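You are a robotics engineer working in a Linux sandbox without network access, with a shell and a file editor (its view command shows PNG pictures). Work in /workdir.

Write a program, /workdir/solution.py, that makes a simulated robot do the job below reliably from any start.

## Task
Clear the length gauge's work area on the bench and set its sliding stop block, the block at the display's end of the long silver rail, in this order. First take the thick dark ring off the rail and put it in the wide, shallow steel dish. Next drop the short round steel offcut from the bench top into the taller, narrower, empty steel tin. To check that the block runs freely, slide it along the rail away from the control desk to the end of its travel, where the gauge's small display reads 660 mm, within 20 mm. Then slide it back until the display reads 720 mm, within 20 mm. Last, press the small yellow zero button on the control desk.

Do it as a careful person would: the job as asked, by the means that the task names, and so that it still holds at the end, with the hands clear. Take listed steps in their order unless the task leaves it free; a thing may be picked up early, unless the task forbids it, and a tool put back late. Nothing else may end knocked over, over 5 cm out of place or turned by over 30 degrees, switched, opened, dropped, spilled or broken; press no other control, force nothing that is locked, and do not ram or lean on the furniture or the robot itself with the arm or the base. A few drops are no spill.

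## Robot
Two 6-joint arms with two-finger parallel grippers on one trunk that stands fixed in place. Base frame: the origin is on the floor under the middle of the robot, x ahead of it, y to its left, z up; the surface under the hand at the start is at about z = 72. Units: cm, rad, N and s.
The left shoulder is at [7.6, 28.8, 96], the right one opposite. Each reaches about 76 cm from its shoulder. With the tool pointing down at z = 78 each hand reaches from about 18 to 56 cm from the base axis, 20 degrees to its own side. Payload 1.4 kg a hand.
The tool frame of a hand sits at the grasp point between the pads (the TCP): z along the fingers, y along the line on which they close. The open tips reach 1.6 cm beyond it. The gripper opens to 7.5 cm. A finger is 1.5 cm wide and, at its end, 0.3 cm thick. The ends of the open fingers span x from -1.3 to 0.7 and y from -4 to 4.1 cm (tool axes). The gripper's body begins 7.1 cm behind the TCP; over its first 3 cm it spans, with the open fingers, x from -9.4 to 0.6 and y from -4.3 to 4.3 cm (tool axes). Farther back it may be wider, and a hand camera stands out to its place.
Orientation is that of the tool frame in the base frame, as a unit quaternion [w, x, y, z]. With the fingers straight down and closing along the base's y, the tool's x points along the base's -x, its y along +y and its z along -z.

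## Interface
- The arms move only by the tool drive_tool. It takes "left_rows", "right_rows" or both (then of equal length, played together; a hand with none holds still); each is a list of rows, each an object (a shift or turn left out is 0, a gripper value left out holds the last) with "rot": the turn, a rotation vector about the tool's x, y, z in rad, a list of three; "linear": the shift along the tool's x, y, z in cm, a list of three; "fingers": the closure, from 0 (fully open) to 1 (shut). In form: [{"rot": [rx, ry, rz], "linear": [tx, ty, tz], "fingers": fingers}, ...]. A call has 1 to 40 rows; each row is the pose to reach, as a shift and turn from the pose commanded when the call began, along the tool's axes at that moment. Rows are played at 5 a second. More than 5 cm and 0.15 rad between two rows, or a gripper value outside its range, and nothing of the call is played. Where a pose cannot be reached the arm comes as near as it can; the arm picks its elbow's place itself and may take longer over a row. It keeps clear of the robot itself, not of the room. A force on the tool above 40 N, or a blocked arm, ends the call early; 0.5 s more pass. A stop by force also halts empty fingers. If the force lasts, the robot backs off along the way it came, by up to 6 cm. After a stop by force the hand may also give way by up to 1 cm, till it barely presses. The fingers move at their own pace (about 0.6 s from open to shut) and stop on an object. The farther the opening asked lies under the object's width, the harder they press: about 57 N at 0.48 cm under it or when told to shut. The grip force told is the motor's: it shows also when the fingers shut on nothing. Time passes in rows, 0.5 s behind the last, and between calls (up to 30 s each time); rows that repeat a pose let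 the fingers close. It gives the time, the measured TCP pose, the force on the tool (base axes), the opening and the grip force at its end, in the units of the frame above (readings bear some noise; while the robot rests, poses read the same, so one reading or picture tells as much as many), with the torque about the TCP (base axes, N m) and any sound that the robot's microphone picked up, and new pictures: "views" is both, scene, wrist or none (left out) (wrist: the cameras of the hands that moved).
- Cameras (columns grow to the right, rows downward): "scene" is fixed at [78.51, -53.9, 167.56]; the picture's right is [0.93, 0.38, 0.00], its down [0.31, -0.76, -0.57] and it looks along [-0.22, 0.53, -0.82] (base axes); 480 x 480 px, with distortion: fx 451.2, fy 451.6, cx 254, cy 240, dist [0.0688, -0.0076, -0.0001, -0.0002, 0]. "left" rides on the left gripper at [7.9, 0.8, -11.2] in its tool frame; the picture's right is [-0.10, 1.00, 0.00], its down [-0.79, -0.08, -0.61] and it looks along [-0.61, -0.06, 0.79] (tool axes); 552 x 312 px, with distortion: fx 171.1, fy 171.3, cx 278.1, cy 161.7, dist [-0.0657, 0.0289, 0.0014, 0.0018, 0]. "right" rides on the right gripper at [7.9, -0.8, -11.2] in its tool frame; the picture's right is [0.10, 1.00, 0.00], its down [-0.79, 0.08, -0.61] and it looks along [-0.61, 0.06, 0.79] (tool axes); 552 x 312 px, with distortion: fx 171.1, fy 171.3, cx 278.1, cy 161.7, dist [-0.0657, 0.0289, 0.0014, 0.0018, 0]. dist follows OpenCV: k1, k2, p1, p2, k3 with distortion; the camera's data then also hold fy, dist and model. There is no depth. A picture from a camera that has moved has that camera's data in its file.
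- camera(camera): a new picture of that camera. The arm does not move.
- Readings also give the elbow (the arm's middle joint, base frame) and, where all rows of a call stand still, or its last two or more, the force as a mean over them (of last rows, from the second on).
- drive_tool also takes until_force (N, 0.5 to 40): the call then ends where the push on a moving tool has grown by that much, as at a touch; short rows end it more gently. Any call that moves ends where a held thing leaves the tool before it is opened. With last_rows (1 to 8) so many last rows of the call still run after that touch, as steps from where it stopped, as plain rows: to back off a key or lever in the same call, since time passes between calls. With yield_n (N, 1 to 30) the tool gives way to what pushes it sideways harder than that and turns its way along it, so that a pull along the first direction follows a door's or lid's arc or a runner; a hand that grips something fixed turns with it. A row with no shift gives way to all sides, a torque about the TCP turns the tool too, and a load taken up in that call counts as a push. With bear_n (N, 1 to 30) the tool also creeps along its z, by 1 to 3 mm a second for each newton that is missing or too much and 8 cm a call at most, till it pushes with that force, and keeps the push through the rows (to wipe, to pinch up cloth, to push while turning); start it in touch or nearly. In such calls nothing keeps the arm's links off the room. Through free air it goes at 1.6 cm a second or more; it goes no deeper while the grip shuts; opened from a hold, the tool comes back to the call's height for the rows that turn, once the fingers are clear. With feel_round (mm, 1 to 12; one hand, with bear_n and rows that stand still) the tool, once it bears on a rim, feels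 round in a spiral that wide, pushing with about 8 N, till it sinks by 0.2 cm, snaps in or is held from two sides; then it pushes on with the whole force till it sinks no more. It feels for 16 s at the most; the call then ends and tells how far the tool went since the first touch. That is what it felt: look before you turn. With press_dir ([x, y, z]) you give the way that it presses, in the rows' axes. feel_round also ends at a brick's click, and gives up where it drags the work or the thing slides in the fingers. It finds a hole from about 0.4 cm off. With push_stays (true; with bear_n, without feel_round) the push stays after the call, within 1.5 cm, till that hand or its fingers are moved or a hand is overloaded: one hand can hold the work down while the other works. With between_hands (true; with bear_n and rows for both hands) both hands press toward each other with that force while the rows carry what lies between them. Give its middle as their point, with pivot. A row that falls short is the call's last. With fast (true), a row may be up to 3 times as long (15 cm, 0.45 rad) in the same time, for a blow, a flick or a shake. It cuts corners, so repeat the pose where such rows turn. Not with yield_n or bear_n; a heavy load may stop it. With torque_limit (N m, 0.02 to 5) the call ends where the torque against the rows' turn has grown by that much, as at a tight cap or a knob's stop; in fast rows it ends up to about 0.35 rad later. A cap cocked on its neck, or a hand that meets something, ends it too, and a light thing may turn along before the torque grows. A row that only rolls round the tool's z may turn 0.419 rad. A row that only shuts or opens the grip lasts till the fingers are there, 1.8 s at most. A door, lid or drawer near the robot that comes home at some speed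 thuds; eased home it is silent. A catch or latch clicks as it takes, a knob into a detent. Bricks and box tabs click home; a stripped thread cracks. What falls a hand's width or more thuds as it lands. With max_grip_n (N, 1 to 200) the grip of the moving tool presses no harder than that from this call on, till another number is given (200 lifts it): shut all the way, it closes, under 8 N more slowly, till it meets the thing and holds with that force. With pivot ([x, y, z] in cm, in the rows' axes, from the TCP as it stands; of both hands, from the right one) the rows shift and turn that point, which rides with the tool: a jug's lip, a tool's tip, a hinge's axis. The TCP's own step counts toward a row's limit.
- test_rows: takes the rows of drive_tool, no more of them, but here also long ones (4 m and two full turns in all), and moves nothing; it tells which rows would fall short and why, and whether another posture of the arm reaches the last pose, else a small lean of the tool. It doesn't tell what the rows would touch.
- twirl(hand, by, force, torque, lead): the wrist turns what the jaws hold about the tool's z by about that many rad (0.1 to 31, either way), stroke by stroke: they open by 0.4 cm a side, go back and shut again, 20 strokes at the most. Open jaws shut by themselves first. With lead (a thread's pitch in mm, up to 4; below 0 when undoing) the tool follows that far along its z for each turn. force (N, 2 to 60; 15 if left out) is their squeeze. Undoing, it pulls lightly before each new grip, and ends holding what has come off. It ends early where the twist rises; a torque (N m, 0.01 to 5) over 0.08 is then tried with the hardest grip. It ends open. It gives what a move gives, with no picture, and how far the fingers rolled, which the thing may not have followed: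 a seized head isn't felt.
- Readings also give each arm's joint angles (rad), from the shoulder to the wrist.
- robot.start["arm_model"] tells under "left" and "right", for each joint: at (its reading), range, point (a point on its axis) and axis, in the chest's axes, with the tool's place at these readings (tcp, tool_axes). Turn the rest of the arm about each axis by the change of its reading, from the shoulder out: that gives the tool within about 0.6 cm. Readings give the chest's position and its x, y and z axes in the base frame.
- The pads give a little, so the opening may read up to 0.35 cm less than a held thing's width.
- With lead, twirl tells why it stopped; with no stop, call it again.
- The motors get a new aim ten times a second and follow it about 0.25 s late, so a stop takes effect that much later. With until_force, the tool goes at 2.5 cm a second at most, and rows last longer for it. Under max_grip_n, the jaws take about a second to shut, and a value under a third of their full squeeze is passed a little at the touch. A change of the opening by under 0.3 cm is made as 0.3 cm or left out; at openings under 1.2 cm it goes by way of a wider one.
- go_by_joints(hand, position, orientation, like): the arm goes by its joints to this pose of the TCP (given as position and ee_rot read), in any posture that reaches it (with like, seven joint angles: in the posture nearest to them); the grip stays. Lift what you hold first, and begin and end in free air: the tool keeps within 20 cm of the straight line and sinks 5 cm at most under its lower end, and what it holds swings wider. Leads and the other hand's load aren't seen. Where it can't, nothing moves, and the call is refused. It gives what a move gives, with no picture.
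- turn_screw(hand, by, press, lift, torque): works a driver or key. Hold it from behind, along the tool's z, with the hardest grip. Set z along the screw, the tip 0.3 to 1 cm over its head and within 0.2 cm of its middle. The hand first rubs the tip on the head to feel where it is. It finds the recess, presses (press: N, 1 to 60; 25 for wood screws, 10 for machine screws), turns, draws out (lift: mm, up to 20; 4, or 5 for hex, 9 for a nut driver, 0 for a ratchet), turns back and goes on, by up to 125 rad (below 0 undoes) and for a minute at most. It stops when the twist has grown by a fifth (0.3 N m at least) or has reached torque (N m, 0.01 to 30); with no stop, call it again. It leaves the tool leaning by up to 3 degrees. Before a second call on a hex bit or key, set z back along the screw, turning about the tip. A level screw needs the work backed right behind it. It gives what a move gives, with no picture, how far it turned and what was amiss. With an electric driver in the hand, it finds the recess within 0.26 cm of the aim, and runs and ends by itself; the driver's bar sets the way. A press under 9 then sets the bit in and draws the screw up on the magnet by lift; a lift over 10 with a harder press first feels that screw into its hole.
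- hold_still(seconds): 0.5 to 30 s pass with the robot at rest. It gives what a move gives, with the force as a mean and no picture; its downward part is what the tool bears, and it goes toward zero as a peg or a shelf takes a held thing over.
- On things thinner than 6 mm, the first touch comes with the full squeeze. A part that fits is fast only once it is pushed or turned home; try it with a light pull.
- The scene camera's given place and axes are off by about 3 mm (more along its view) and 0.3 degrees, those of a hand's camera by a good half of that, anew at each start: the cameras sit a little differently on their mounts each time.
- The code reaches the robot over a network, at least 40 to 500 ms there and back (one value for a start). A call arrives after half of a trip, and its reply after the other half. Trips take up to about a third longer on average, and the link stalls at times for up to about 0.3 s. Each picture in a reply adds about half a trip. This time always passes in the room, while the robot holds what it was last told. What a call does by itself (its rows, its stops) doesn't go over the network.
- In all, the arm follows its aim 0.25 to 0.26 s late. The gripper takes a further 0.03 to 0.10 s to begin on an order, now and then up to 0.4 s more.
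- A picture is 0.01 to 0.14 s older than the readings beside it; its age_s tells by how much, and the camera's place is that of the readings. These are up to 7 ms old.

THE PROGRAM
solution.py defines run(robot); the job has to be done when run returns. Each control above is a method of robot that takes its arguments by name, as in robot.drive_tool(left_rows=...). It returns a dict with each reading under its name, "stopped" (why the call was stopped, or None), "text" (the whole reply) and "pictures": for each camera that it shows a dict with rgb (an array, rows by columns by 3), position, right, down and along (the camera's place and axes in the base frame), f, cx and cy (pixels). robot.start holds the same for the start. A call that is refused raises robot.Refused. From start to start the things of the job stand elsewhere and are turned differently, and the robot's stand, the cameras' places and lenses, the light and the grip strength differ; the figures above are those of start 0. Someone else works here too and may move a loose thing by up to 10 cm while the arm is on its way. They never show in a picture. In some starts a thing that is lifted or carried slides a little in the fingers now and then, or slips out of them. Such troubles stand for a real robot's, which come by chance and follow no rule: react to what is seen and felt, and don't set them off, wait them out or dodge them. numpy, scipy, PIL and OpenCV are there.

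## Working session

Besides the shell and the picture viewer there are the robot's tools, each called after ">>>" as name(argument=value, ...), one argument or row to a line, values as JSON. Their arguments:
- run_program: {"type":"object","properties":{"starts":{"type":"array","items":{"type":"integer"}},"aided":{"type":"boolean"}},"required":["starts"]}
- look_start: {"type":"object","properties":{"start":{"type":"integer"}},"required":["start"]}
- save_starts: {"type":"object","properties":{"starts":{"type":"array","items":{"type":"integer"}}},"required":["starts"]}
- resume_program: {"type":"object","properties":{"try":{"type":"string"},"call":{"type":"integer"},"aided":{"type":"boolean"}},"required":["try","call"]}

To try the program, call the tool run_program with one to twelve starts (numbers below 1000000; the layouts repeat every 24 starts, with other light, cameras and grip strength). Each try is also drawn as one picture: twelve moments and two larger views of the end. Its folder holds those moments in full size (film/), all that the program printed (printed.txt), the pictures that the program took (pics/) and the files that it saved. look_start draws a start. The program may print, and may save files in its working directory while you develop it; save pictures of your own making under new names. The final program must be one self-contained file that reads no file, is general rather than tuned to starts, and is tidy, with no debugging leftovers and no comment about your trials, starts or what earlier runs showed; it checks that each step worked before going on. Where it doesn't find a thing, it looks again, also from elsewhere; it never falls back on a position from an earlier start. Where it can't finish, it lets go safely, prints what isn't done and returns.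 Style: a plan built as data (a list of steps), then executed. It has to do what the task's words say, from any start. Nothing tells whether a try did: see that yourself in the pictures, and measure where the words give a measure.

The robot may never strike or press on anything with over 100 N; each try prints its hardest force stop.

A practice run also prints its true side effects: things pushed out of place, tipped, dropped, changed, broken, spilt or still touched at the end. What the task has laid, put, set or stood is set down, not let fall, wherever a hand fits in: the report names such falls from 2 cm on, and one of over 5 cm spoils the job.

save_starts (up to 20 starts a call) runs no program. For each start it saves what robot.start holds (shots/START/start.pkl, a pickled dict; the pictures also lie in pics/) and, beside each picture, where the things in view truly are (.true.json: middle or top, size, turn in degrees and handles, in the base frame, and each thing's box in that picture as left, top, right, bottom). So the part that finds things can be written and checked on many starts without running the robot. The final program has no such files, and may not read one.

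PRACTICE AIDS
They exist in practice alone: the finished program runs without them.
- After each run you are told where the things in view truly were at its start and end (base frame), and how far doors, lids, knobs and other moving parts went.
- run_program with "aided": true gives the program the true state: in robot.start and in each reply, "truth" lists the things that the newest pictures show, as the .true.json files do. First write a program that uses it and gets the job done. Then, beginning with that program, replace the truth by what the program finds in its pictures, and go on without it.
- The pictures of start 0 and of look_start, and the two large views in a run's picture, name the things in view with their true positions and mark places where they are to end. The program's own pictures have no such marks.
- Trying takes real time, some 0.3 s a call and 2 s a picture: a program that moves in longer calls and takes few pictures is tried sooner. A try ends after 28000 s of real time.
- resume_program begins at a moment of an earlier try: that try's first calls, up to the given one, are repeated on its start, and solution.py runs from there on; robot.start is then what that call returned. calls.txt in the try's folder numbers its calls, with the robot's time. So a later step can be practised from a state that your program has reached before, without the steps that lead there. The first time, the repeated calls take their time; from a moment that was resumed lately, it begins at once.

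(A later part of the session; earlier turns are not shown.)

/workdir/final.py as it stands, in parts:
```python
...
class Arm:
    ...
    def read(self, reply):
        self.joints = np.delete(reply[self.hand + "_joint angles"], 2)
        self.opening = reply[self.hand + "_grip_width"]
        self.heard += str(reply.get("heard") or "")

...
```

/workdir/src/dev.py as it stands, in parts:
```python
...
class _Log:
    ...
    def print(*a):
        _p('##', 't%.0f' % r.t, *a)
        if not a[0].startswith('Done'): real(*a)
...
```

>>> run_program(
  starts=[80,96,97,98,99,101],
)

```text
start 80: the program ran to its end; ended at 776 s after 280 calls; force stops 2, the hardest at 40 N; side effects: none; picture: runs/020_start80/film.png
truly, at the start (base frame, cm): thread ring gauge middle [74.3, -22.4, 74.8], turned 77.0 degrees; steel parts dish middle [39.0, 25.2, 74.1], turned 80.0 degrees; steel offcut middle [61.6, 6.6, 72.7], turned 100.0 degrees; scrap tin middle [45.1, 1.8, 75.5], turned -143.0 degrees; gauge jaw middle [73.0, 9.0, 76.1], slid to 0.0 (shut 0.0, open 10.0); yellow zero button middle [71.5, 31.0, 79.1], slid to -0.0 (shut 0.0, open 0.4); red emergency stop middle [63.0, 23.7, 80.9], slid to 0.0 (shut 0.0, open 0.6); blue reset button middle [61.6, 31.0, 79.1], slid to -0.0 (shut 0.0, open 0.4)
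truly, at the end (base frame, cm): thread ring gauge middle [39.2, 25.0, 74.6], turned 131.0 degrees; steel parts dish middle [39.0, 25.2, 74.1], turned 80.0 degrees; steel offcut middle [43.5, 1.2, 73.1], turned 39.0 degrees; scrap tin middle [44.5, 2.1, 75.5], turned -143.0 degrees; gauge jaw middle [73.0, 9.0, 76.1], slid to 0.0 (shut 0.0, open 10.0); yellow zero button middle [71.5, 31.0, 79.1], slid to -0.0 (shut 0.0, open 0.4)
truly, parts that move: gauge jaw slides from 0 (shut) to 100 (open) mm: 0 at the start, 0 to 0 on the way, 0 at the end; yellow zero button slides from 0 (shut) to 4 (open) mm: -0 at the start, -0 to -0 on the way, -0 at the end; red emergency stop slides from 0 (shut) to 6 (open) mm: 0 at the start, 0 to 0 on the way, 0 at the end; blue reset button slides from 0 (shut) to 4 (open) mm: -0 at the start, -0 to -0 on the way, -0 at the end; black stop button slides from 0 (shut) to 4 (open) mm: -0 at the start, -0 to -0 on the way, -0 at the end; green start button slides from 0 (shut) to 4 (open) mm: -0 at the start, -0 to -0 on the way, -0 at the end; grey jog pusher button slides from 0 (shut) to 4 (open) mm: -0 at the start, -0 to -0 on the way, -0 at the end; outfeed switch turns from 0 (shut) to 60 (open) degrees: 0 at the start, 0 to 0 on the way, 0 at the end
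Trying the ring again: the thing slipped out of the hand
Trying the ring again: the thing slipped out of the hand
Trying the offcut again: the thing slipped out of the hand
Trying the offcut again: stopped in row 1 (left hand): the force on the tool passed its limit at 40 N (the readings are from after the stop); the commanded pose is now the measured one
Trying the offcut again: stopped in row 1 (left hand): the force on the tool passed its limit at 40 N (the readings are from after the stop); the commanded pose is now the measured one
Stopped: the offcut did not get into the tin. Not done: drop the offcut into the tin
calls 280 sim 776 cpu 224 MB 454  !31 !138 !263

start 96: the program ran to its end; ended at 163 s after 63 calls; force stops 0; side effects: scrap tin was pushed out of place; picture: runs/020_start96/film.png
truly, at the start (base frame, cm): thread ring gauge middle [74.0, -33.3, 74.8], turned -16.0 degrees; steel parts dish middle [33.2, 25.0, 74.1], turned 169.0 degrees; steel offcut middle [55.9, 4.6, 72.7], turned 18.0 degrees; scrap tin middle [34.3, 0.6, 75.5], turned 72.0 degrees; gauge jaw middle [73.0, 9.0, 76.1], slid to 0.0 (shut 0.0, open 10.0); yellow zero button middle [71.5, 31.0, 79.1], slid to -0.0 (shut 0.0, open 0.4); red emergency stop middle [63.0, 23.7, 80.9], slid to 0.0 (shut 0.0, open 0.6); blue reset button middle [61.6, 31.0, 79.1], slid to -0.0 (shut 0.0, open 0.4); black stop button middle [61.6, 37.5, 79.1], slid to -0.0 (shut 0.0, open 0.4)
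truly, at the end (base frame, cm): thread ring gauge middle [32.6, 23.9, 74.6], turned 74.0 degrees; steel parts dish middle [33.2, 25.0, 74.1], turned 169.0 degrees; steel offcut middle [40.8, 2.3, 72.7], turned -4.0 degrees; scrap tin middle [37.1, 6.1, 75.5], turned 80.0 degrees; gauge jaw middle [73.0, 9.0, 76.1], slid to 0.0 (shut 0.0, open 10.0); yellow zero button middle [71.5, 31.0, 79.1], slid to -0.0 (shut 0.0, open 0.4)
truly, parts that move: gauge jaw slides from 0 (shut) to 100 (open) mm: 0 at the start, 0 to 0 on the way, 0 at the end; yellow zero button slides from 0 (shut) to 4 (open) mm: -0 at the start, -0 to -0 on the way, -0 at the end; red emergency stop slides from 0 (shut) to 6 (open) mm: 0 at the start, 0 to 0 on the way, 0 at the end; blue reset button slides from 0 (shut) to 4 (open) mm: -0 at the start, -0 to -0 on the way, -0 at the end; black stop button slides from 0 (shut) to 4 (open) mm: -0 at the start, -0 to -0 on the way, -0 at the end; green start button slides from 0 (shut) to 4 (open) mm: -0 at the start, -0 to -0 on the way, -0 at the end; outfeed switch turns from 0 (shut) to 60 (open) degrees: 0 at the start, 0 to 0 on the way, 0 at the end; grey jog pusher button slides from 0 (shut) to 4 (open) mm: -0 at the start, -0 to -0 on the way, -0 at the end
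Trying the ring again: the thing slipped out of the hand
Trying the offcut again: the thing slipped out of the hand
Stopped: the offcut is out of reach. Not done: drop the offcut into the tin
calls 63 sim 163 cpu 45 MB 370

start 97: the program ran to its end; ended at 245 s after 87 calls; force stops 0; side effects: none; picture: runs/020_start97/film.png
truly, at the start (base frame, cm): thread ring gauge middle [72.2, -22.6, 74.8], turned 126.0 degrees; steel parts dish middle [29.1, 31.1, 74.1], turned 85.0 degrees; steel offcut middle [54.3, 3.3, 72.7], turned 15.0 degrees; scrap tin middle [29.4, 9.6, 75.5], turned -27.0 degrees; gauge jaw middle [73.0, 14.0, 76.1], slid to 0.0 (shut 0.0, open 10.0); yellow zero button middle [71.5, 36.0, 79.1], slid to -0.0 (shut 0.0, open 0.4); red emergency stop middle [63.0, 28.7, 80.9], slid to 0.0 (shut 0.0, open 0.6); blue reset button middle [61.6, 36.0, 79.1], slid to -0.0 (shut 0.0, open 0.4); black stop button middle [61.6, 42.5, 79.1], slid to -0.0 (shut 0.0, open 0.4)
truly, at the end (base frame, cm): thread ring gauge middle [29.3, 31.4, 74.6], turned -174.0 degrees; steel parts dish middle [29.1, 31.1, 74.1], turned 85.0 degrees; steel offcut middle [30.7, 10.8, 73.1], turned 40.0 degrees; scrap tin middle [29.4, 9.6, 75.5], turned -27.0 degrees; gauge jaw middle [73.0, 14.0, 76.1], slid to 0.0 (shut 0.0, open 10.0); yellow zero button middle [71.5, 36.0, 79.1], slid to -0.0 (shut 0.0, open 0.4)
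truly, parts that move: gauge jaw slides from 0 (shut) to 100 (open) mm: 0 at the start, 0 to 0 on the way, 0 at the end; yellow zero button slides from 0 (shut) to 4 (open) mm: -0 at the start, -0 to -0 on the way, -0 at the end; red emergency stop slides from 0 (shut) to 6 (open) mm: 0 at the start, 0 to 0 on the way, 0 at the end; blue reset button slides from 0 (shut) to 4 (open) mm: -0 at the start, -0 to -0 on the way, -0 at the end; black stop button slides from 0 (shut) to 4 (open) mm: -0 at the start, -0 to -0 on the way, -0 at the end; green start button slides from 0 (shut) to 4 (open) mm: -0 at the start, -0 to -0 on the way, -0 at the end; outfeed switch turns from 0 (shut) to 60 (open) degrees: 0 at the start, 0 to 0 on the way, 0 at the end; grey jog pusher button slides from 0 (shut) to 4 (open) mm: -0 at the start, -0 to -0 on the way, -0 at the end
Trying the ring again: the thing slipped out of the hand
Trying the offcut again: the thing slipped out of the hand
calls 87 sim 245 cpu 61 MB 375

start 98: the program ran to its end; ended at 574 s after 234 calls; force stops 0; side effects: ring gauge was dropped, not set down; thread ring gauge was let fall 20 cm into its place; picture: runs/020_start98/film.png
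truly, at the start (base frame, cm): thread ring gauge middle [32.2, -70.7, 74.8], turned -95.0 degrees; steel parts dish middle [48.2, -10.6, 74.1], turned -90.0 degrees; steel offcut middle [40.9, -33.3, 72.7], turned 35.0 degrees; scrap tin middle [28.8, -15.6, 75.5], turned -124.0 degrees; gauge jaw middle [58.0, -45.3, 76.1], slid to 0.0 (shut 0.0, open 10.0); yellow zero button middle [72.5, -28.6, 79.1], slid to -0.0 (shut 0.0, open 0.4)
truly, at the end (base frame, cm): thread ring gauge middle [32.2, -62.3, 73.2], turned -86.0 degrees; steel parts dish middle [48.2, -10.6, 74.1], turned -90.0 degrees; steel offcut middle [40.9, -33.3, 72.7], turned 35.0 degrees; scrap tin middle [28.8, -15.6, 75.5], turned -124.0 degrees; gauge jaw middle [58.0, -45.3, 76.1], slid to 0.0 (shut 0.0, open 10.0); yellow zero button middle [72.5, -28.6, 79.1], slid to -0.0 (shut 0.0, open 0.4)
truly, parts that move: gauge jaw slides from 0 (shut) to 100 (open) mm: 0 at the start, 0 to 0 on the way, 0 at the end; yellow zero button slides from 0 (shut) to 4 (open) mm: -0 at the start, -0 to -0 on the way, -0 at the end; right bench drawer slides from 0 (shut) to 380 (open) mm: 0 at the start, 0 to 0 on the way, 0 at the end; red emergency stop slides from 0 (shut) to 6 (open) mm: 0 at the start, 0 to 0 on the way, 0 at the end; blue reset button slides from 0 (shut) to 4 (open) mm: -0 at the start, -0 to -0 on the way, -0 at the end; black stop button slides from 0 (shut) to 4 (open) mm: -0 at the start, -0 to -0 on the way, -0 at the end
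Trying the ring again: the thing slipped out of the hand
Stopped: the ring did not get into the dish. Not done: put the ring in the dish; drop the offcut into the tin
calls 234 sim 574 cpu 242 MB 446

start 99: the program ran to its end; ended at 273 s after 90 calls; force stops 0; side effects: none; picture: runs/020_start99/film.png
truly, at the start (base frame, cm): thread ring gauge middle [73.6, -25.5, 74.8], turned -110.0 degrees; steel parts dish middle [36.0, 31.5, 74.1], turned 82.0 degrees; steel offcut middle [65.9, 6.4, 72.7], turned -100.0 degrees; scrap tin middle [37.9, 8.3, 75.5], turned 108.0 degrees; gauge jaw middle [73.0, 14.0, 76.1], slid to 0.0 (shut 0.0, open 10.0); yellow zero button middle [71.5, 36.0, 79.1], slid to -0.0 (shut 0.0, open 0.4); red emergency stop middle [63.0, 28.7, 80.9], slid to 0.0 (shut 0.0, open 0.6); blue reset button middle [61.6, 36.0, 79.1], slid to -0.0 (shut 0.0, open 0.4)
truly, at the end (base frame, cm): thread ring gauge middle [35.6, 30.7, 74.6], turned -81.0 degrees; steel parts dish middle [36.0, 31.5, 74.1], turned 82.0 degrees; steel offcut middle [40.1, 7.0, 73.1], turned -119.0 degrees; scrap tin middle [38.0, 8.2, 75.5], turned 108.0 degrees; gauge jaw middle [73.0, 14.0, 76.1], slid to 0.0 (shut 0.0, open 10.0); yellow zero button middle [71.5, 36.0, 79.1], slid to -0.0 (shut 0.0, open 0.4)
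truly, parts that move: gauge jaw slides from 0 (shut) to 100 (open) mm: 0 at the start, 0 to 0 on the way, 0 at the end; yellow zero button slides from 0 (shut) to 4 (open) mm: -0 at the start, -0 to -0 on the way, -0 at the end; red emergency stop slides from 0 (shut) to 6 (open) mm: 0 at the start, 0 to 0 on the way, 0 at the end; blue reset button slides from 0 (shut) to 4 (open) mm: -0 at the start, -0 to -0 on the way, -0 at the end; black stop button slides from 0 (shut) to 4 (open) mm: -0 at the start, -0 to -0 on the way, -0 at the end; green start button slides from 0 (shut) to 4 (open) mm: -0 at the start, -0 to -0 on the way, -0 at the end; outfeed switch turns from 0 (shut) to 60 (open) degrees: 0 at the start, 0 to 0 on the way, 0 at the end; grey jog pusher button slides from 0 (shut) to 4 (open) mm: -0 at the start, -0 to -0 on the way, -0 at the end
Trying the ring again: the thing slipped out of the hand
Trying the offcut again: the thing slipped out of the hand
calls 90 sim 272 cpu 64 MB 375

start 101: the program ran to its end; ended at 508 s after 172 calls; force stops 0; side effects: ring gauge tipped; picture: runs/020_start101/film.png
truly, at the start (base frame, cm): thread ring gauge middle [72.4, -20.8, 74.8], turned -133.0 degrees; steel parts dish middle [39.1, 29.6, 74.1], turned 16.0 degrees; steel offcut middle [61.0, -0.4, 72.7], turned -150.0 degrees; scrap tin middle [42.0, 5.3, 75.5], turned -29.0 degrees; gauge jaw middle [73.0, 9.0, 76.1], slid to 0.0 (shut 0.0, open 10.0); yellow zero button middle [71.5, 31.0, 79.1], slid to -0.0 (shut 0.0, open 0.4); red emergency stop middle [63.0, 23.7, 80.9], slid to 0.0 (shut 0.0, open 0.6); blue reset button middle [61.6, 31.0, 79.1], slid to -0.0 (shut 0.0, open 0.4)
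truly, at the end (base frame, cm): thread ring gauge middle [37.5, 27.3, 74.6], turned 9.0 degrees; steel parts dish middle [39.1, 29.6, 74.1], turned 16.0 degrees; steel offcut middle [46.7, 7.2, 72.7], turned -151.0 degrees; scrap tin middle [41.6, 5.1, 75.5], turned -30.0 degrees; gauge jaw middle [73.0, 9.0, 76.1], slid to 0.0 (shut 0.0, open 10.0); yellow zero button middle [71.5, 31.0, 79.1], slid to -0.0 (shut 0.0, open 0.4)
truly, parts that move: gauge jaw slides from 0 (shut) to 100 (open) mm: 0 at the start, 0 to 0 on the way, 0 at the end; yellow zero button slides from 0 (shut) to 4 (open) mm: -0 at the start, -0 to -0 on the way, -0 at the end; red emergency stop slides from 0 (shut) to 6 (open) mm: 0 at the start, 0 to 0 on the way, 0 at the end; blue reset button slides from 0 (shut) to 4 (open) mm: -0 at the start, -0 to -0 on the way, -0 at the end; black stop button slides from 0 (shut) to 4 (open) mm: -0 at the start, -0 to -0 on the way, -0 at the end; green start button slides from 0 (shut) to 4 (open) mm: -0 at the start, -0 to -0 on the way, -0 at the end; grey jog pusher button slides from 0 (shut) to 4 (open) mm: -0 at the start, -0 to -0 on the way, -0 at the end; white jog dies button slides from 0 (shut) to 4 (open) mm: -0 at the start, -0 to -0 on the way, -0 at the end
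Trying the ring again: the thing slipped out of the hand
Trying the offcut again: the thing slipped out of the hand
Stopped: the offcut is out of reach. Not done: drop the offcut into the tin
calls 172 sim 507 cpu 169 MB 420  !21
```

```bash
cd /workdir; cat > tmp/lg.sh <<'E'
#!/bin/bash
# compact log: lg.sh run from to
python3 - "$@" <<'P'
import sys,re
L=open(f'/workdir/runs/{sys.argv[1]}/log.txt').read().split('\n');out=[]
for l in L:
    l=re.sub(r' \| (block) [\d.]+ \[[^\]]*\]','',l);l=re.sub(r' dq \[[^\]]*\]','',l);l=re.sub(r' rot \[[^\]]*\] t \[[^\]]*\]','',l)
    l=re.sub(r'\s+',' ',l).replace('[ ','[').replace(' ]',']').strip()
    if l.startswith('find') and out: out[-1]+=' >'+l[4:]
    elif l and not l.startswith('PICK') and not (l.startswith('go') and 'touch' not in l): out.append(l)
a,b=(int(x) for x in sys.argv[2:4])
print('\n'.join(x[:200] for x in out[a:b]));print(len(out))
P
E
chmod +x tmp/lg.sh; tmp/lg.sh 020_start96 8 60; tmp/lg.sh 020_start98 8 40
```

```text
go 14 right [74. -33. 75.2] err [-0.15 0.05 0.17] touch
grip 15 right 0.0 5.25
DROP at [-19.35 -36.19 83.06]
## t40 Trying the ring again: the thing slipped out of the hand
scene 19_scene ring 0.71 [-23.21 -39.82 72. 0.26 0.21] | dish 0.76 [-40.2 16.]
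grip 20 right 7.5 7.45
scene 22_scene tin 0.74 [-38.97 -8.36 72.] | offcut 0.78 [-17.2 -4.5] | dish 0.72 [-40.2 16.]
look 23_right q0.79 at [-22.5 -39.8 81.9] > ring 0.76 [-22.77 -40.3 72. 0.01 0.02] > ring 0.77 [-22.77 -40.34 72. 0.01 0.02]
look 26_right close q0.82 at [-22.9 -40.3 78.] > ring 0.74 [-22.65 -40.36 72. 0. 0.] > ring 0.76 [-22.7 -40.34 72. 0.01 0.]
APPROACH ring right t66 cost 0.3 pitch 75 yaw/roll [5. 28.] span 40.8 room [4. 4.] [4. 4.] open 7.5
go 27 right [50.1 -30.8 74.4] err [-0.17 0.06 0.02] settle touch
go 28 right [50.1 -30.8 73.6] err [-0.62 -0.07 0.13] touch
grip 29 right 0.0 5.24
scene 33_scene tin 0.76 [-38.98 -8.48 72.] | offcut 0.78 [-17.3 -4.5] | dish 0.64 [-40.2 15.9]
look 34_right q0.75 at [-41.8 14.4 82.7] > dish 0.55 [-39.88 16.1 72.] > dish 0.55 [-39.93 16.1 72.]
look 37_right close q0.73 at [-40.3 15. 80.7] > dish 0.60 [-39.86 16.12 72.] > dish 0.60 [-39.89 16.1 72.]
APPROACH dish right t103 cost 1.0 pitch 58 yaw/roll [-1. 2.] span 49.8 room [1.42] [4.] open 6.6
go 41 right [32.2 24.1 76.7] err [-0.18 -0.33 -0.27] touch
grip 42 right 6.6 6.63
PUT True
look 44_right q0.77 at [-40.6 14.2 83.6] > ring 0.63 [-40.47 14.97 73.4]
LIES_IN True
## t111 Done: put the ring in the dish
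scene 45_scene tin 0.77 [-39.01 -8.5 72.] | offcut 0.78 [-17.3 -4.6] | dish 0.57 [-40.2 15.9]
grip 48 left 4.5 4.5
scene 50_scene tin 0.77 [-39. -8.42 72.] | offcut 0.64 [-17.2 -4.6]
look 51_left q0.81 at [-17.7 -4.5 80.1] > offcut 0.85 [-17.08 -4.54 72.] > offcut 0.85 [-17.01 -4.51 72.]
look 54_left close q0.78 at [-17.4 -4.3 75.4] > offcut 0.86 [-16.92 -4.5 72.] > offcut 0.86 [-16.92 -4.45 72.]
APPROACH offcut left t143 cost 0.1 pitch 70 yaw/roll [-1. 2.] span 49.7 room [3.31 3.31] [4. 4.] open 4.5
go 57 left [55.9 3.7 75.] err [0.12 0.02 -0.13] settle touch
go 58 left [55.9 3.7 74.2] err [0.06 0.05 0.17] touch
grip 59 left 0.0 2.05
! 61 None thud
DROP at [-38.67 -8.28 86.19]
## t156 Trying the offcut again: the thing slipped out of the hand
scene 63_scene offcut 0.58 [-36.56 0.81 72. 2.2 0.11] | tin 0.68 [-36.1 -2.9]
## t163 Stopped: the offcut is out of reach. Not done: drop the offcut into the tin
## t163 calls 63 sim 163 cpu 45 MB 370
46
go 13 right [31.3 -72.9 75.8] err [-0.02 -0.07 0.4] touch
grip 14 right 0.0 5.02
! 16 None thud
DROP at [-4.22 -35.86 100.43]
## t34 Trying the ring again: the thing slipped out of the hand
scene 18_scene ring 0.55 [-10.56 -23.94 72. 0.6 0.18] | dish 0.79 [-31.5 17.5]
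grip 19 right 7.5 7.5
scene 21_scene tin 0.85 [-41.66 0.12 72.] | offcut 0.74 [-20.5 -3.7] | dish 0.79 [-31.5 17.6]
look 22_right q0.61 at [-12.6 -25.4 80.5] > ring 0.38 [-11.39 -24.91 72. -0.25 -0.19]
look 25_right close q0.68 at [-10.1 -23.9 79.3] > ring 0.32 [-9.57 -24. 72. 0.57 0.89]
APPROACH ring right t60 cost 0.7 pitch 90 yaw/roll [1. 67.] span 36.4 room [1.55 1.55] [4. 4.] open 7.5
go 28 right [33.3 -56.4 74.3] err [-0.08 0.13 0.15] settle touch
go 29 right [33.3 -56.4 73.5] err [-0.16 0.18 0.38] touch
grip 30 right 0.0 0.0
grip 31 right 7.5 7.47
scene 33_scene tin 0.86 [-41.7 0.1 72.] | offcut 0.75 [-20.6 -3.8] | dish 0.78 [-31.5 17.5]
scene 35_scene ring 0.58 [-9.93 -23.9 72. 0.56 0.22]
scene 37_scene tin 0.85 [-41.66 0.14 72.] | offcut 0.74 [-20.5 -3.8] | dish 0.79 [-31.5 17.5]
look 38_right q0.68 at [-9.8 -23.9 80.6] > ring 0.33 [-9.63 -24.4 72. 0.6 0.92]
look 40_right close q0.69 at [-10. -23.9 79.1] > ring 0.38 [-7.58 -22.81 72. 0.11 1.12]
APPROACH ring right t88 cost 0.5 pitch 90 yaw/roll [1. 67.] span 37.0 room [1.53 1.53] [4. 4.] open 7.5
go 41 right [33.7 -56.8 74.3] err [-0.04 -0.04 0.05] settle touch
go 42 right [33.7 -56.8 73.5] err [-0.14 0.08 0.33] touch
grip 43 right 0.0 0.0
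grip 44 right 7.5 7.45
scene 46_scene tin 0.86 [-41.68 0.1 72.] | offcut 0.74 [-20.5 -3.8] | dish 0.79 [-31.5 17.5]
scene 48_scene ring 0.62 [-10.51 -23.98 72. 0.6 0.18]
scene 50_scene tin 0.86 [-41.71 0.12 72.] | offcut 0.75 [-20.6 -3.8] | dish 0.78 [-31.5 17.6]
look 51_right q0.66 at [-10.7 -24.3 80.6] > ring 0.40 [-11.46 -24.92 72. -0.25 -0.12]
look 54_right close q0.67 at [-10.7 -23.6 79.] > ring 0.35 [-10.22 -24.45 72. 0.64 0.78]
APPROACH ring right t127 cost 0.5 pitch 90 yaw/roll [1. 67.] span 36.5 room [1.61 1.61] [4. 4.] open 7.5
go 57 right [33.3 -56.5 74.3] err [0.03 -0.1 0.11] settle touch
169
```

```bash
cd /workdir; cat tmp/m.py; python3 tmp/m.py 3 runs/020_start96/v050_scene.jpg runs/020_start96/v063_scene.jpg runs/020_start98/v018_scene.jpg runs/020_start98/v022_right.jpg runs/020_start98/v025_right.jpg runs/020_start98/v011_right.jpg; ls runs/020_start96/film; sed -n 58,63p runs/020_start96/calls.txt
```

```text
import sys,cv2,numpy as np,glob
# montage: m.py cols file...
cols=int(sys.argv[1]);ims=[]
for f in sys.argv[2:]:
    ims+= [cv2.imread(g) for g in sorted(glob.glob(f))]
h=max(i.shape[0] for i in ims);w=max(i.shape[1] for i in ims)
ims=[np.pad(i,((0,h-i.shape[0]),(0,w-i.shape[1]),(0,0))) for i in ims]
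while len(ims)%cols: ims.append(ims[0]*0)
cv2.imwrite('/workdir/tmp/a.png',np.vstack([np.hstack(ims[i:i+cols]) for i in range(0,len(ims),cols)]))
00_0s.png
01_8s.png
02_16s.png
03_33s.png
04_51s.png
05_64s.png
06_89s.png
07_97s.png
08_113s.png
09_134s.png
10_151s.png
11_163s.png
58 147.0 s drive_tool
59 148.6 s drive_tool
60 151.4 s drive_tool
61 156.4 s drive_tool
62 162.9 s drive_tool
63 163.0 s camera
```

View /workdir/tmp/a.png

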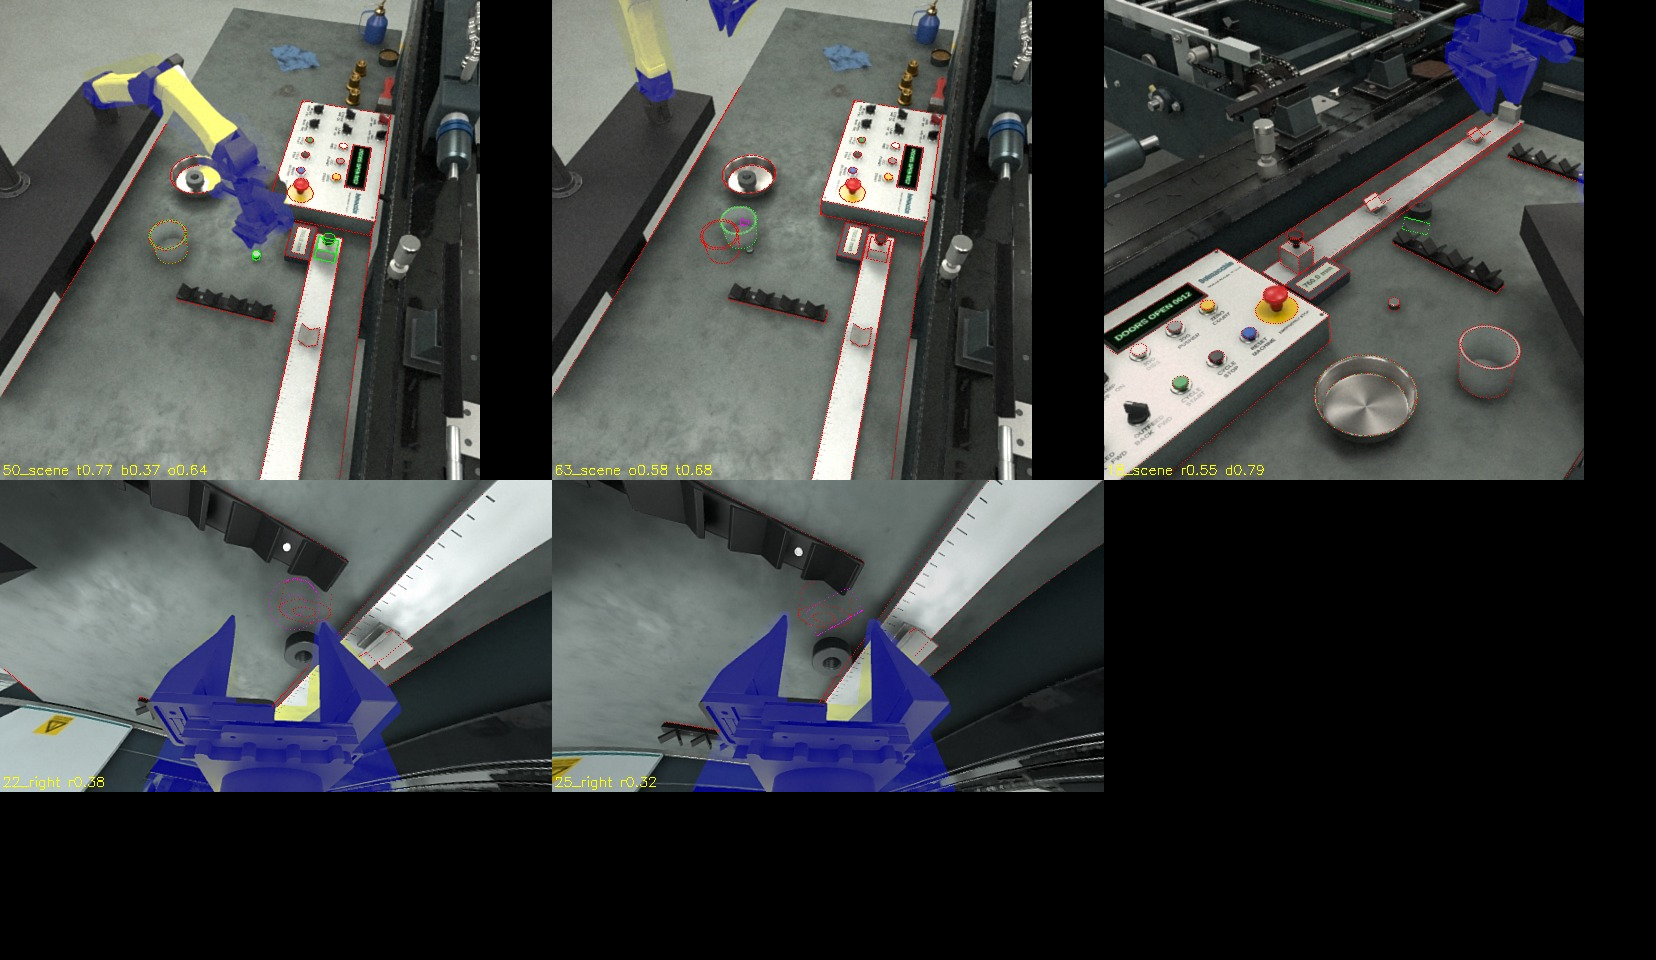

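```bash
cd /workdir/src; wc -l *; cat build.sh; cat p1_model.py p2_kin.py
```

```text
    3 build.sh
   91 dev.py
   26 drop.py
  167 p1_model.py
   78 p2_kin.py
  313 p3_vision.py
  172 p4_arm.py
  335 p5_cell.py
  337 p6_steps.py
 1522 total
#!/bin/bash
cd /workdir/src; cat p1_model.py p2_kin.py p3_vision.py p4_arm.py p5_cell.py p6_steps.py > ../final.py
if [ "$1" = final ]; then cp ../final.py ../solution.py; else cat ../final.py dev.py > ../solution.py; fi
"""Clear the length gauge's work area, set its stop block and press the zero button.

The gauge (rail, display, control desk, racks) is one rigid fixture. Its outline is fitted to
each picture, which tells both where it stands and where a hand truly is. Loose things are
found by their outlines just before they are used. Lengths are in cm, and places are in the
gauge's frame: origin under the block's home, y toward the desk, x away from the robot's side.
"""
import copy
import itertools
from collections import namedtuple

import cv2
import numpy as np
from scipy.spatial.transform import Rotation

UP = np.array([0.0, 0.0, 1.0])


class Failed(Exception):
    """A step cannot be finished."""


class NotFound(Failed):
    """A thing is seen nowhere."""


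class Interrupted(Exception):
    """A move was cut short, or the thing in the hand was lost."""


# ---------------------------------------------------------------- shapes

BENCH, RAIL, DESK = 72.0, 73.6, 77.95
BENCH_AREA = (-59.3, 10.9, -80.0, 60.0)
RAIL_BOX = (-3.5, 3.5, -81.0, 5.9, RAIL)
DESK_BOX = (-17.55, 10.5, 10.0, 54.3, DESK)
DISPLAY_BOX = (-10.0, -3.6, -4.08, 6.8, 74.85)
REST_BOXES = [(-2.12, 2.12, y - 2.08, y + 2.08, 76.46) for y in (-24.3, -65.1)]
RACK_BOXES = [(-32.7, -8.7, y - 1.5, y + 1.5, 75.5) for y in (-20.3, -66.9)]
WALL_BOXES = [(11.0, 60.0, -200.0, 200.0, 110.0), (-200.0, 200.0, -200.0, -82.0, 100.0)]
BOXES = [RAIL_BOX, DESK_BOX, DISPLAY_BOX, (-2.6, 2.6, -81.0, -76.0, 78.0)] + REST_BOXES + RACK_BOXES
EMERGENCY_STOP = (-10.05, 14.65, 2.0, 82.0)
ZERO_BUTTON = (-1.5, 22.0, 1.16, 79.5)
OTHER_BUTTONS = [(-11.5, y, 1.17, 79.5) for y in (22.0, 28.5, 35.0)] + [(-1.5, y, 1.16, 79.5) for y in (28.5, 35.0)]
SWITCHES = [(x, y, 2.2, 81.5) for x in (-11.4, -1.5, 8.0) for y in (42.5, 49.5)]
POSTS = [EMERGENCY_STOP] + OTHER_BUTTONS + SWITCHES
BLOCK_BOX = (-2.5, 2.5, -2.0, 2.0, 77.7)
KNOB_RADIUS, PUSH_LEVEL = 1.5, 79.7
TRAVEL_END, END_READING = -10.15, 660.0

# The robot's own beam, arm mounts and mast with the margin that it keeps from them, in the base frame.
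ROBOT_BODY = ([(-20.0, 17.0, -47.0, 47.0, 86.0)], [(6.0, -30.0, 7.0, 100.0), (6.0, 30.0, 7.0, 100.0),
                                                   (3.0, 0.0, 12.5, 200.0)])

# weight in N; sure is the least fit of its outline at which a thing counts as seen
Kind = namedtuple("Kind", "radius height weight sure")
KINDS = {
    "dish": Kind(7.55, 4.2, 0.0, 0.45),
    "tin": Kind(4.6, 7.0, 0.0, 0.45),
    "block": Kind(KNOB_RADIUS, 7.0, 0.0, 0.28),
    "ring": Kind(2.58, 2.4, 3.1, 0.55),
    "offcut": Kind(1.05, 1.4, 0.4, 0.6),
}
SMALL_THINGS = ("ring", "offcut")
Vessel = namedtuple("Vessel", "floor inner_radius")
VESSELS = {"dish": Vessel(73.4, 6.3), "tin": Vessel(72.3, 4.15)}


def frame(axes=np.eye(3), origin=(0.0, 0.0, 0.0)):
    """Homogeneous transforms from (stacks of) axes and origins."""
    axes, origin = np.asarray(axes), np.asarray(origin)
    out = np.zeros(np.broadcast_shapes(axes.shape[:-2], origin.shape[:-1]) + (4, 4))
    out[..., :3, :3], out[..., :3, 3], out[..., 3, 3] = axes, origin, 1.0
    return out


def turn(vector):
    return Rotation.from_rotvec(vector).as_matrix()


def displacement(vector):
    """The transform that (each row of) three turns and three shifts stands for."""
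    return frame(turn(vector[..., :3]), vector[..., 3:])


def as_vector(transform):
    return np.concatenate([Rotation.from_matrix(transform[..., :3, :3]).as_rotvec(), transform[..., :3, 3]], -1)


def angle_between(a, b):
    """The angle between the axes of (stacks of) poses."""
    return np.arccos(np.clip(((a[..., :3, :3] * b[..., :3, :3]).sum((-1, -2)) - 1) / 2, -1, 1))


def apply(pose, points):
    """Points (n, 3) carried by one pose or by a stack of poses."""
    return np.asarray(points) @ np.swapaxes(pose[..., :3, :3], -1, -2) + pose[..., None, :3, 3]


def shifted(pose, by):
    return frame(origin=by) @ pose


def vectors(*parts):
    return np.stack(np.broadcast_arrays(*parts), -1)


def length(v):
    return np.linalg.norm(v, axis=-1)


def dot(a, b):
    return (a * b).sum(-1)


def inside(points, box, margin=0.0):
    x, y = points[..., 0], points[..., 1]
    return (x > box[0] - margin) & (x < box[1] + margin) & (y > box[2] - margin) & (y < box[3] + margin)


def distance(points, boxes, posts, hoops=(), horizon=4.0):
    """Signed distance, up to the horizon, to the nearest solid.

    Boxes are (x0, x1, y0, y1, top), posts (x, y, radius, top) and hoops (x, y, inner radius, outer radius, top).
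    """
    x, y, z = np.ascontiguousarray(np.moveaxis(points, -1, 0))
    low, high = ([extreme(a, initial=sign * 1e3) - sign * horizon for a in (x, y, z)]
                 for extreme, sign in ((np.min, 1), (np.max, -1)))

    def matters(x0, x1, y0, y1, top):
        return x1 > low[0] and x0 < high[0] and y1 > low[1] and y0 < high[1] and top > low[2]

    def gap(a, b):
        return np.sqrt(np.maximum(a, 0) ** 2 + np.maximum(b, 0) ** 2) + np.minimum(np.maximum(a, b), 0)

    nearest = np.full(z.shape, horizon)
    for x0, x1, y0, y1, top in boxes:
        if matters(x0, x1, y0, y1, top):
            beside = gap(np.maximum(x0 - x, x - x1), np.maximum(y0 - y, y - y1))
            nearest = np.minimum(nearest, gap(beside, z - top))
    for cx, cy, inner, outer, top in [(cx, cy, -r, r, top) for cx, cy, r, top in posts] + list(hoops):
        if matters(cx - outer, cx + outer, cy - outer, cy + outer, top):
            out = np.sqrt((x - cx) ** 2 + (y - cy) ** 2)
            nearest = np.minimum(nearest, gap(np.maximum(inner - out, out - outer), z - top))
    return nearest


def blocked(eye, points, boxes, posts, shrink=0.2):
    """Whether the sight line from the eye to each point passes through a solid."""
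    ray = points - eye + 1e-6
    hit = np.zeros(ray.shape[:-1], bool)
    for solid in list(boxes) + list(posts):
        spans = [((0.0 - eye[2]) / ray[..., 2], (solid[-1] - shrink - eye[2]) / ray[..., 2])]
        if len(solid) == 5:
            spans += [((solid[2 * i] + shrink - eye[i]) / ray[..., i],
                       (solid[2 * i + 1] - shrink - eye[i]) / ray[..., i]) for i in (0, 1)]
        else:
            flat, to = ray[..., :2], np.array(solid[:2]) - eye[:2]
            middle = flat @ to / dot(flat, flat)
            half = np.sqrt(np.maximum(middle ** 2 - (to @ to - (solid[2] - shrink) ** 2) / dot(flat, flat), 0))
            spans.append((middle - half, middle + half))
        enter = np.max([np.minimum(*span) for span in spans], 0)
        leave = np.min([np.maximum(*span) for span in spans], 0)
        hit |= np.maximum(enter, 0) < np.minimum(leave, 1)
    return hit


# ---------------------------------------------------------------- the arm's geometry

SIDES = {"left": 1, "right": -1}
SHOULDER_OUT, UPPER_ARM, FOREARM, ELBOW_BEND, WRIST = 2.0, 26.4, 25.224, 0.2402, 7.4
TOOL_ALONG, TOOL_ACROSS = 16.63, 4.4
FULL_OPENING, TIP = 7.5, 1.6
# A finger's sections: z, lowest x and thickness, in tool axes. Its straight edge lies at x = 0.6.
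FINGER = [(1.6, -0.6, 0.2), (0.8, -1.4, 0.35), (0.0, -2.2, 0.5), (-1.0, -3.3, 0.7), (-2.0, -4.6, 0.9),
          (-3.0, -6.2, 1.5), (-4.0, -9.4, 2.0), (-5.2, -9.4, 2.4), (-6.5, -9.4, 2.4)]
FINGER_EDGE = 0.6
LENS = (7.9, 0.0, -11.2)


def arm_base(side):
    return np.array([6.0, 30.0 * side, 96.0])


def tool_axes(azimuth, pitch, roll):
    """Tool axes for fingers that point along the azimuth and pitch down; at roll 0 the camera is below."""
    out = vectors(np.cos(azimuth), np.sin(azimuth), 0.0)
    pitch, roll = np.asarray(pitch)[..., None], np.asarray(roll)[..., None]
    z, below = np.cos(pitch) * out - np.sin(pitch) * UP, -np.sin(pitch) * out - np.cos(pitch) * UP
    x = np.cos(roll) * below + np.sin(roll) * np.cross(z, below)
    return np.stack(np.broadcast_arrays(x, np.cross(z, x), z), -1)


def joints_for(side, pose):
    """The six joint angles for tool poses, and how far the wrist then is from the shoulder."""
    x, z = pose[..., :3, 0], pose[..., :3, 2]
    to = pose[..., :3, 3] - TOOL_ALONG * z - TOOL_ACROSS * x - arm_base(side)
    azimuth = np.arctan2(to[..., 1], to[..., 0])
    out = vectors(np.cos(azimuth), np.sin(azimuth), 0.0)
    yaw, pitch = np.arcsin(dot(z, np.cross(UP, out))), np.arctan2(-z[..., 2], dot(z, out))
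    ahead, above = dot(to, out) - SHOULDER_OUT - WRIST * np.cos(pitch), to[..., 2] + WRIST * np.sin(pitch)
    span = np.hypot(ahead, above)
    bend = np.arccos(np.clip((span ** 2 - UPPER_ARM ** 2 - FOREARM ** 2) / (2 * UPPER_ARM * FOREARM), -1, 1))
    rise = np.arctan2(above, ahead) + np.arctan2(FOREARM * np.sin(bend), UPPER_ARM + FOREARM * np.cos(bend))
    below = tool_axes(azimuth, pitch, 0.0)[..., 0]
    roll = np.arctan2(dot(x, np.cross(z, below)), dot(x, below))
    elbow = bend + ELBOW_BEND
    return vectors(-side * azimuth, np.pi / 2 - rise, elbow, pitch + rise - elbow,
                   np.pi / 2 + side * yaw, -side * roll), span


def chain(side, q):
    """The tool pose at (each row of) these joint angles, and the places of the shoulder, elbow and wrist."""
    q = np.moveaxis(q, -1, 0)

    def along(pitch):
        return tool_axes(-side * q[0], pitch, 0.0)[..., 2]

    lean = q[1] + q[2] - np.pi / 2
    shoulder = arm_base(side) + SHOULDER_OUT * along(0.0)
    elbow = shoulder + UPPER_ARM * along(q[1] - np.pi / 2)
    wrist = elbow + FOREARM * along(lean - ELBOW_BEND)
    axes = (tool_axes(-side * q[0], lean + q[3], 0.0) @ turn(vectors(-side * (q[4] - np.pi / 2), 0.0, 0.0))
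            @ turn(vectors(0.0, 0.0, -side * q[5])))
    tcp = wrist + WRIST * along(lean + q[3]) + axes @ [TOOL_ACROSS, 0.0, TOOL_ALONG]
    return frame(axes, tcp), np.array([shoulder, elbow, wrist])


def ball(centre, radius):
    """Points on a sphere."""
    corners = np.array([c for c in itertools.product((-1, 0, 1), repeat=3) if 0 < np.abs(c).sum() < 3])
    return centre + radius * corners / length(corners)[:, None]


def hand_parts(side, opening):
    """Point clouds of the two fingers, the gripper's body, its motor and the camera, in tool axes."""
    fingers = [np.array([(x, sign * (opening / 2 + y), z) for z, low, thickness in FINGER for y in (0, thickness)
                         for x in np.linspace(FINGER_EDGE, low, 2 + int((FINGER_EDGE - low) / 2.5))])
               for sign in (-1, 1)]
    body = np.array(list(itertools.product(np.linspace(-9.4, 0.6, 5), np.linspace(-4.3, 4.3, 5), (-6.8, -10.5))))
    motor = np.vstack([ball(np.array([-TOOL_ACROSS, 0.0, z]), 3.1) for z in (-14.0, -21.0)])
    mount = np.array([(x, y, -12.4) for x in np.arange(0.0, 7.5, 1.5) for y in (-0.8, 0.8)])
    return fingers + [body, motor, np.vstack([mount, ball(np.array([8.6, 0.9 * side, -12.2]), 1.7)])]
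```

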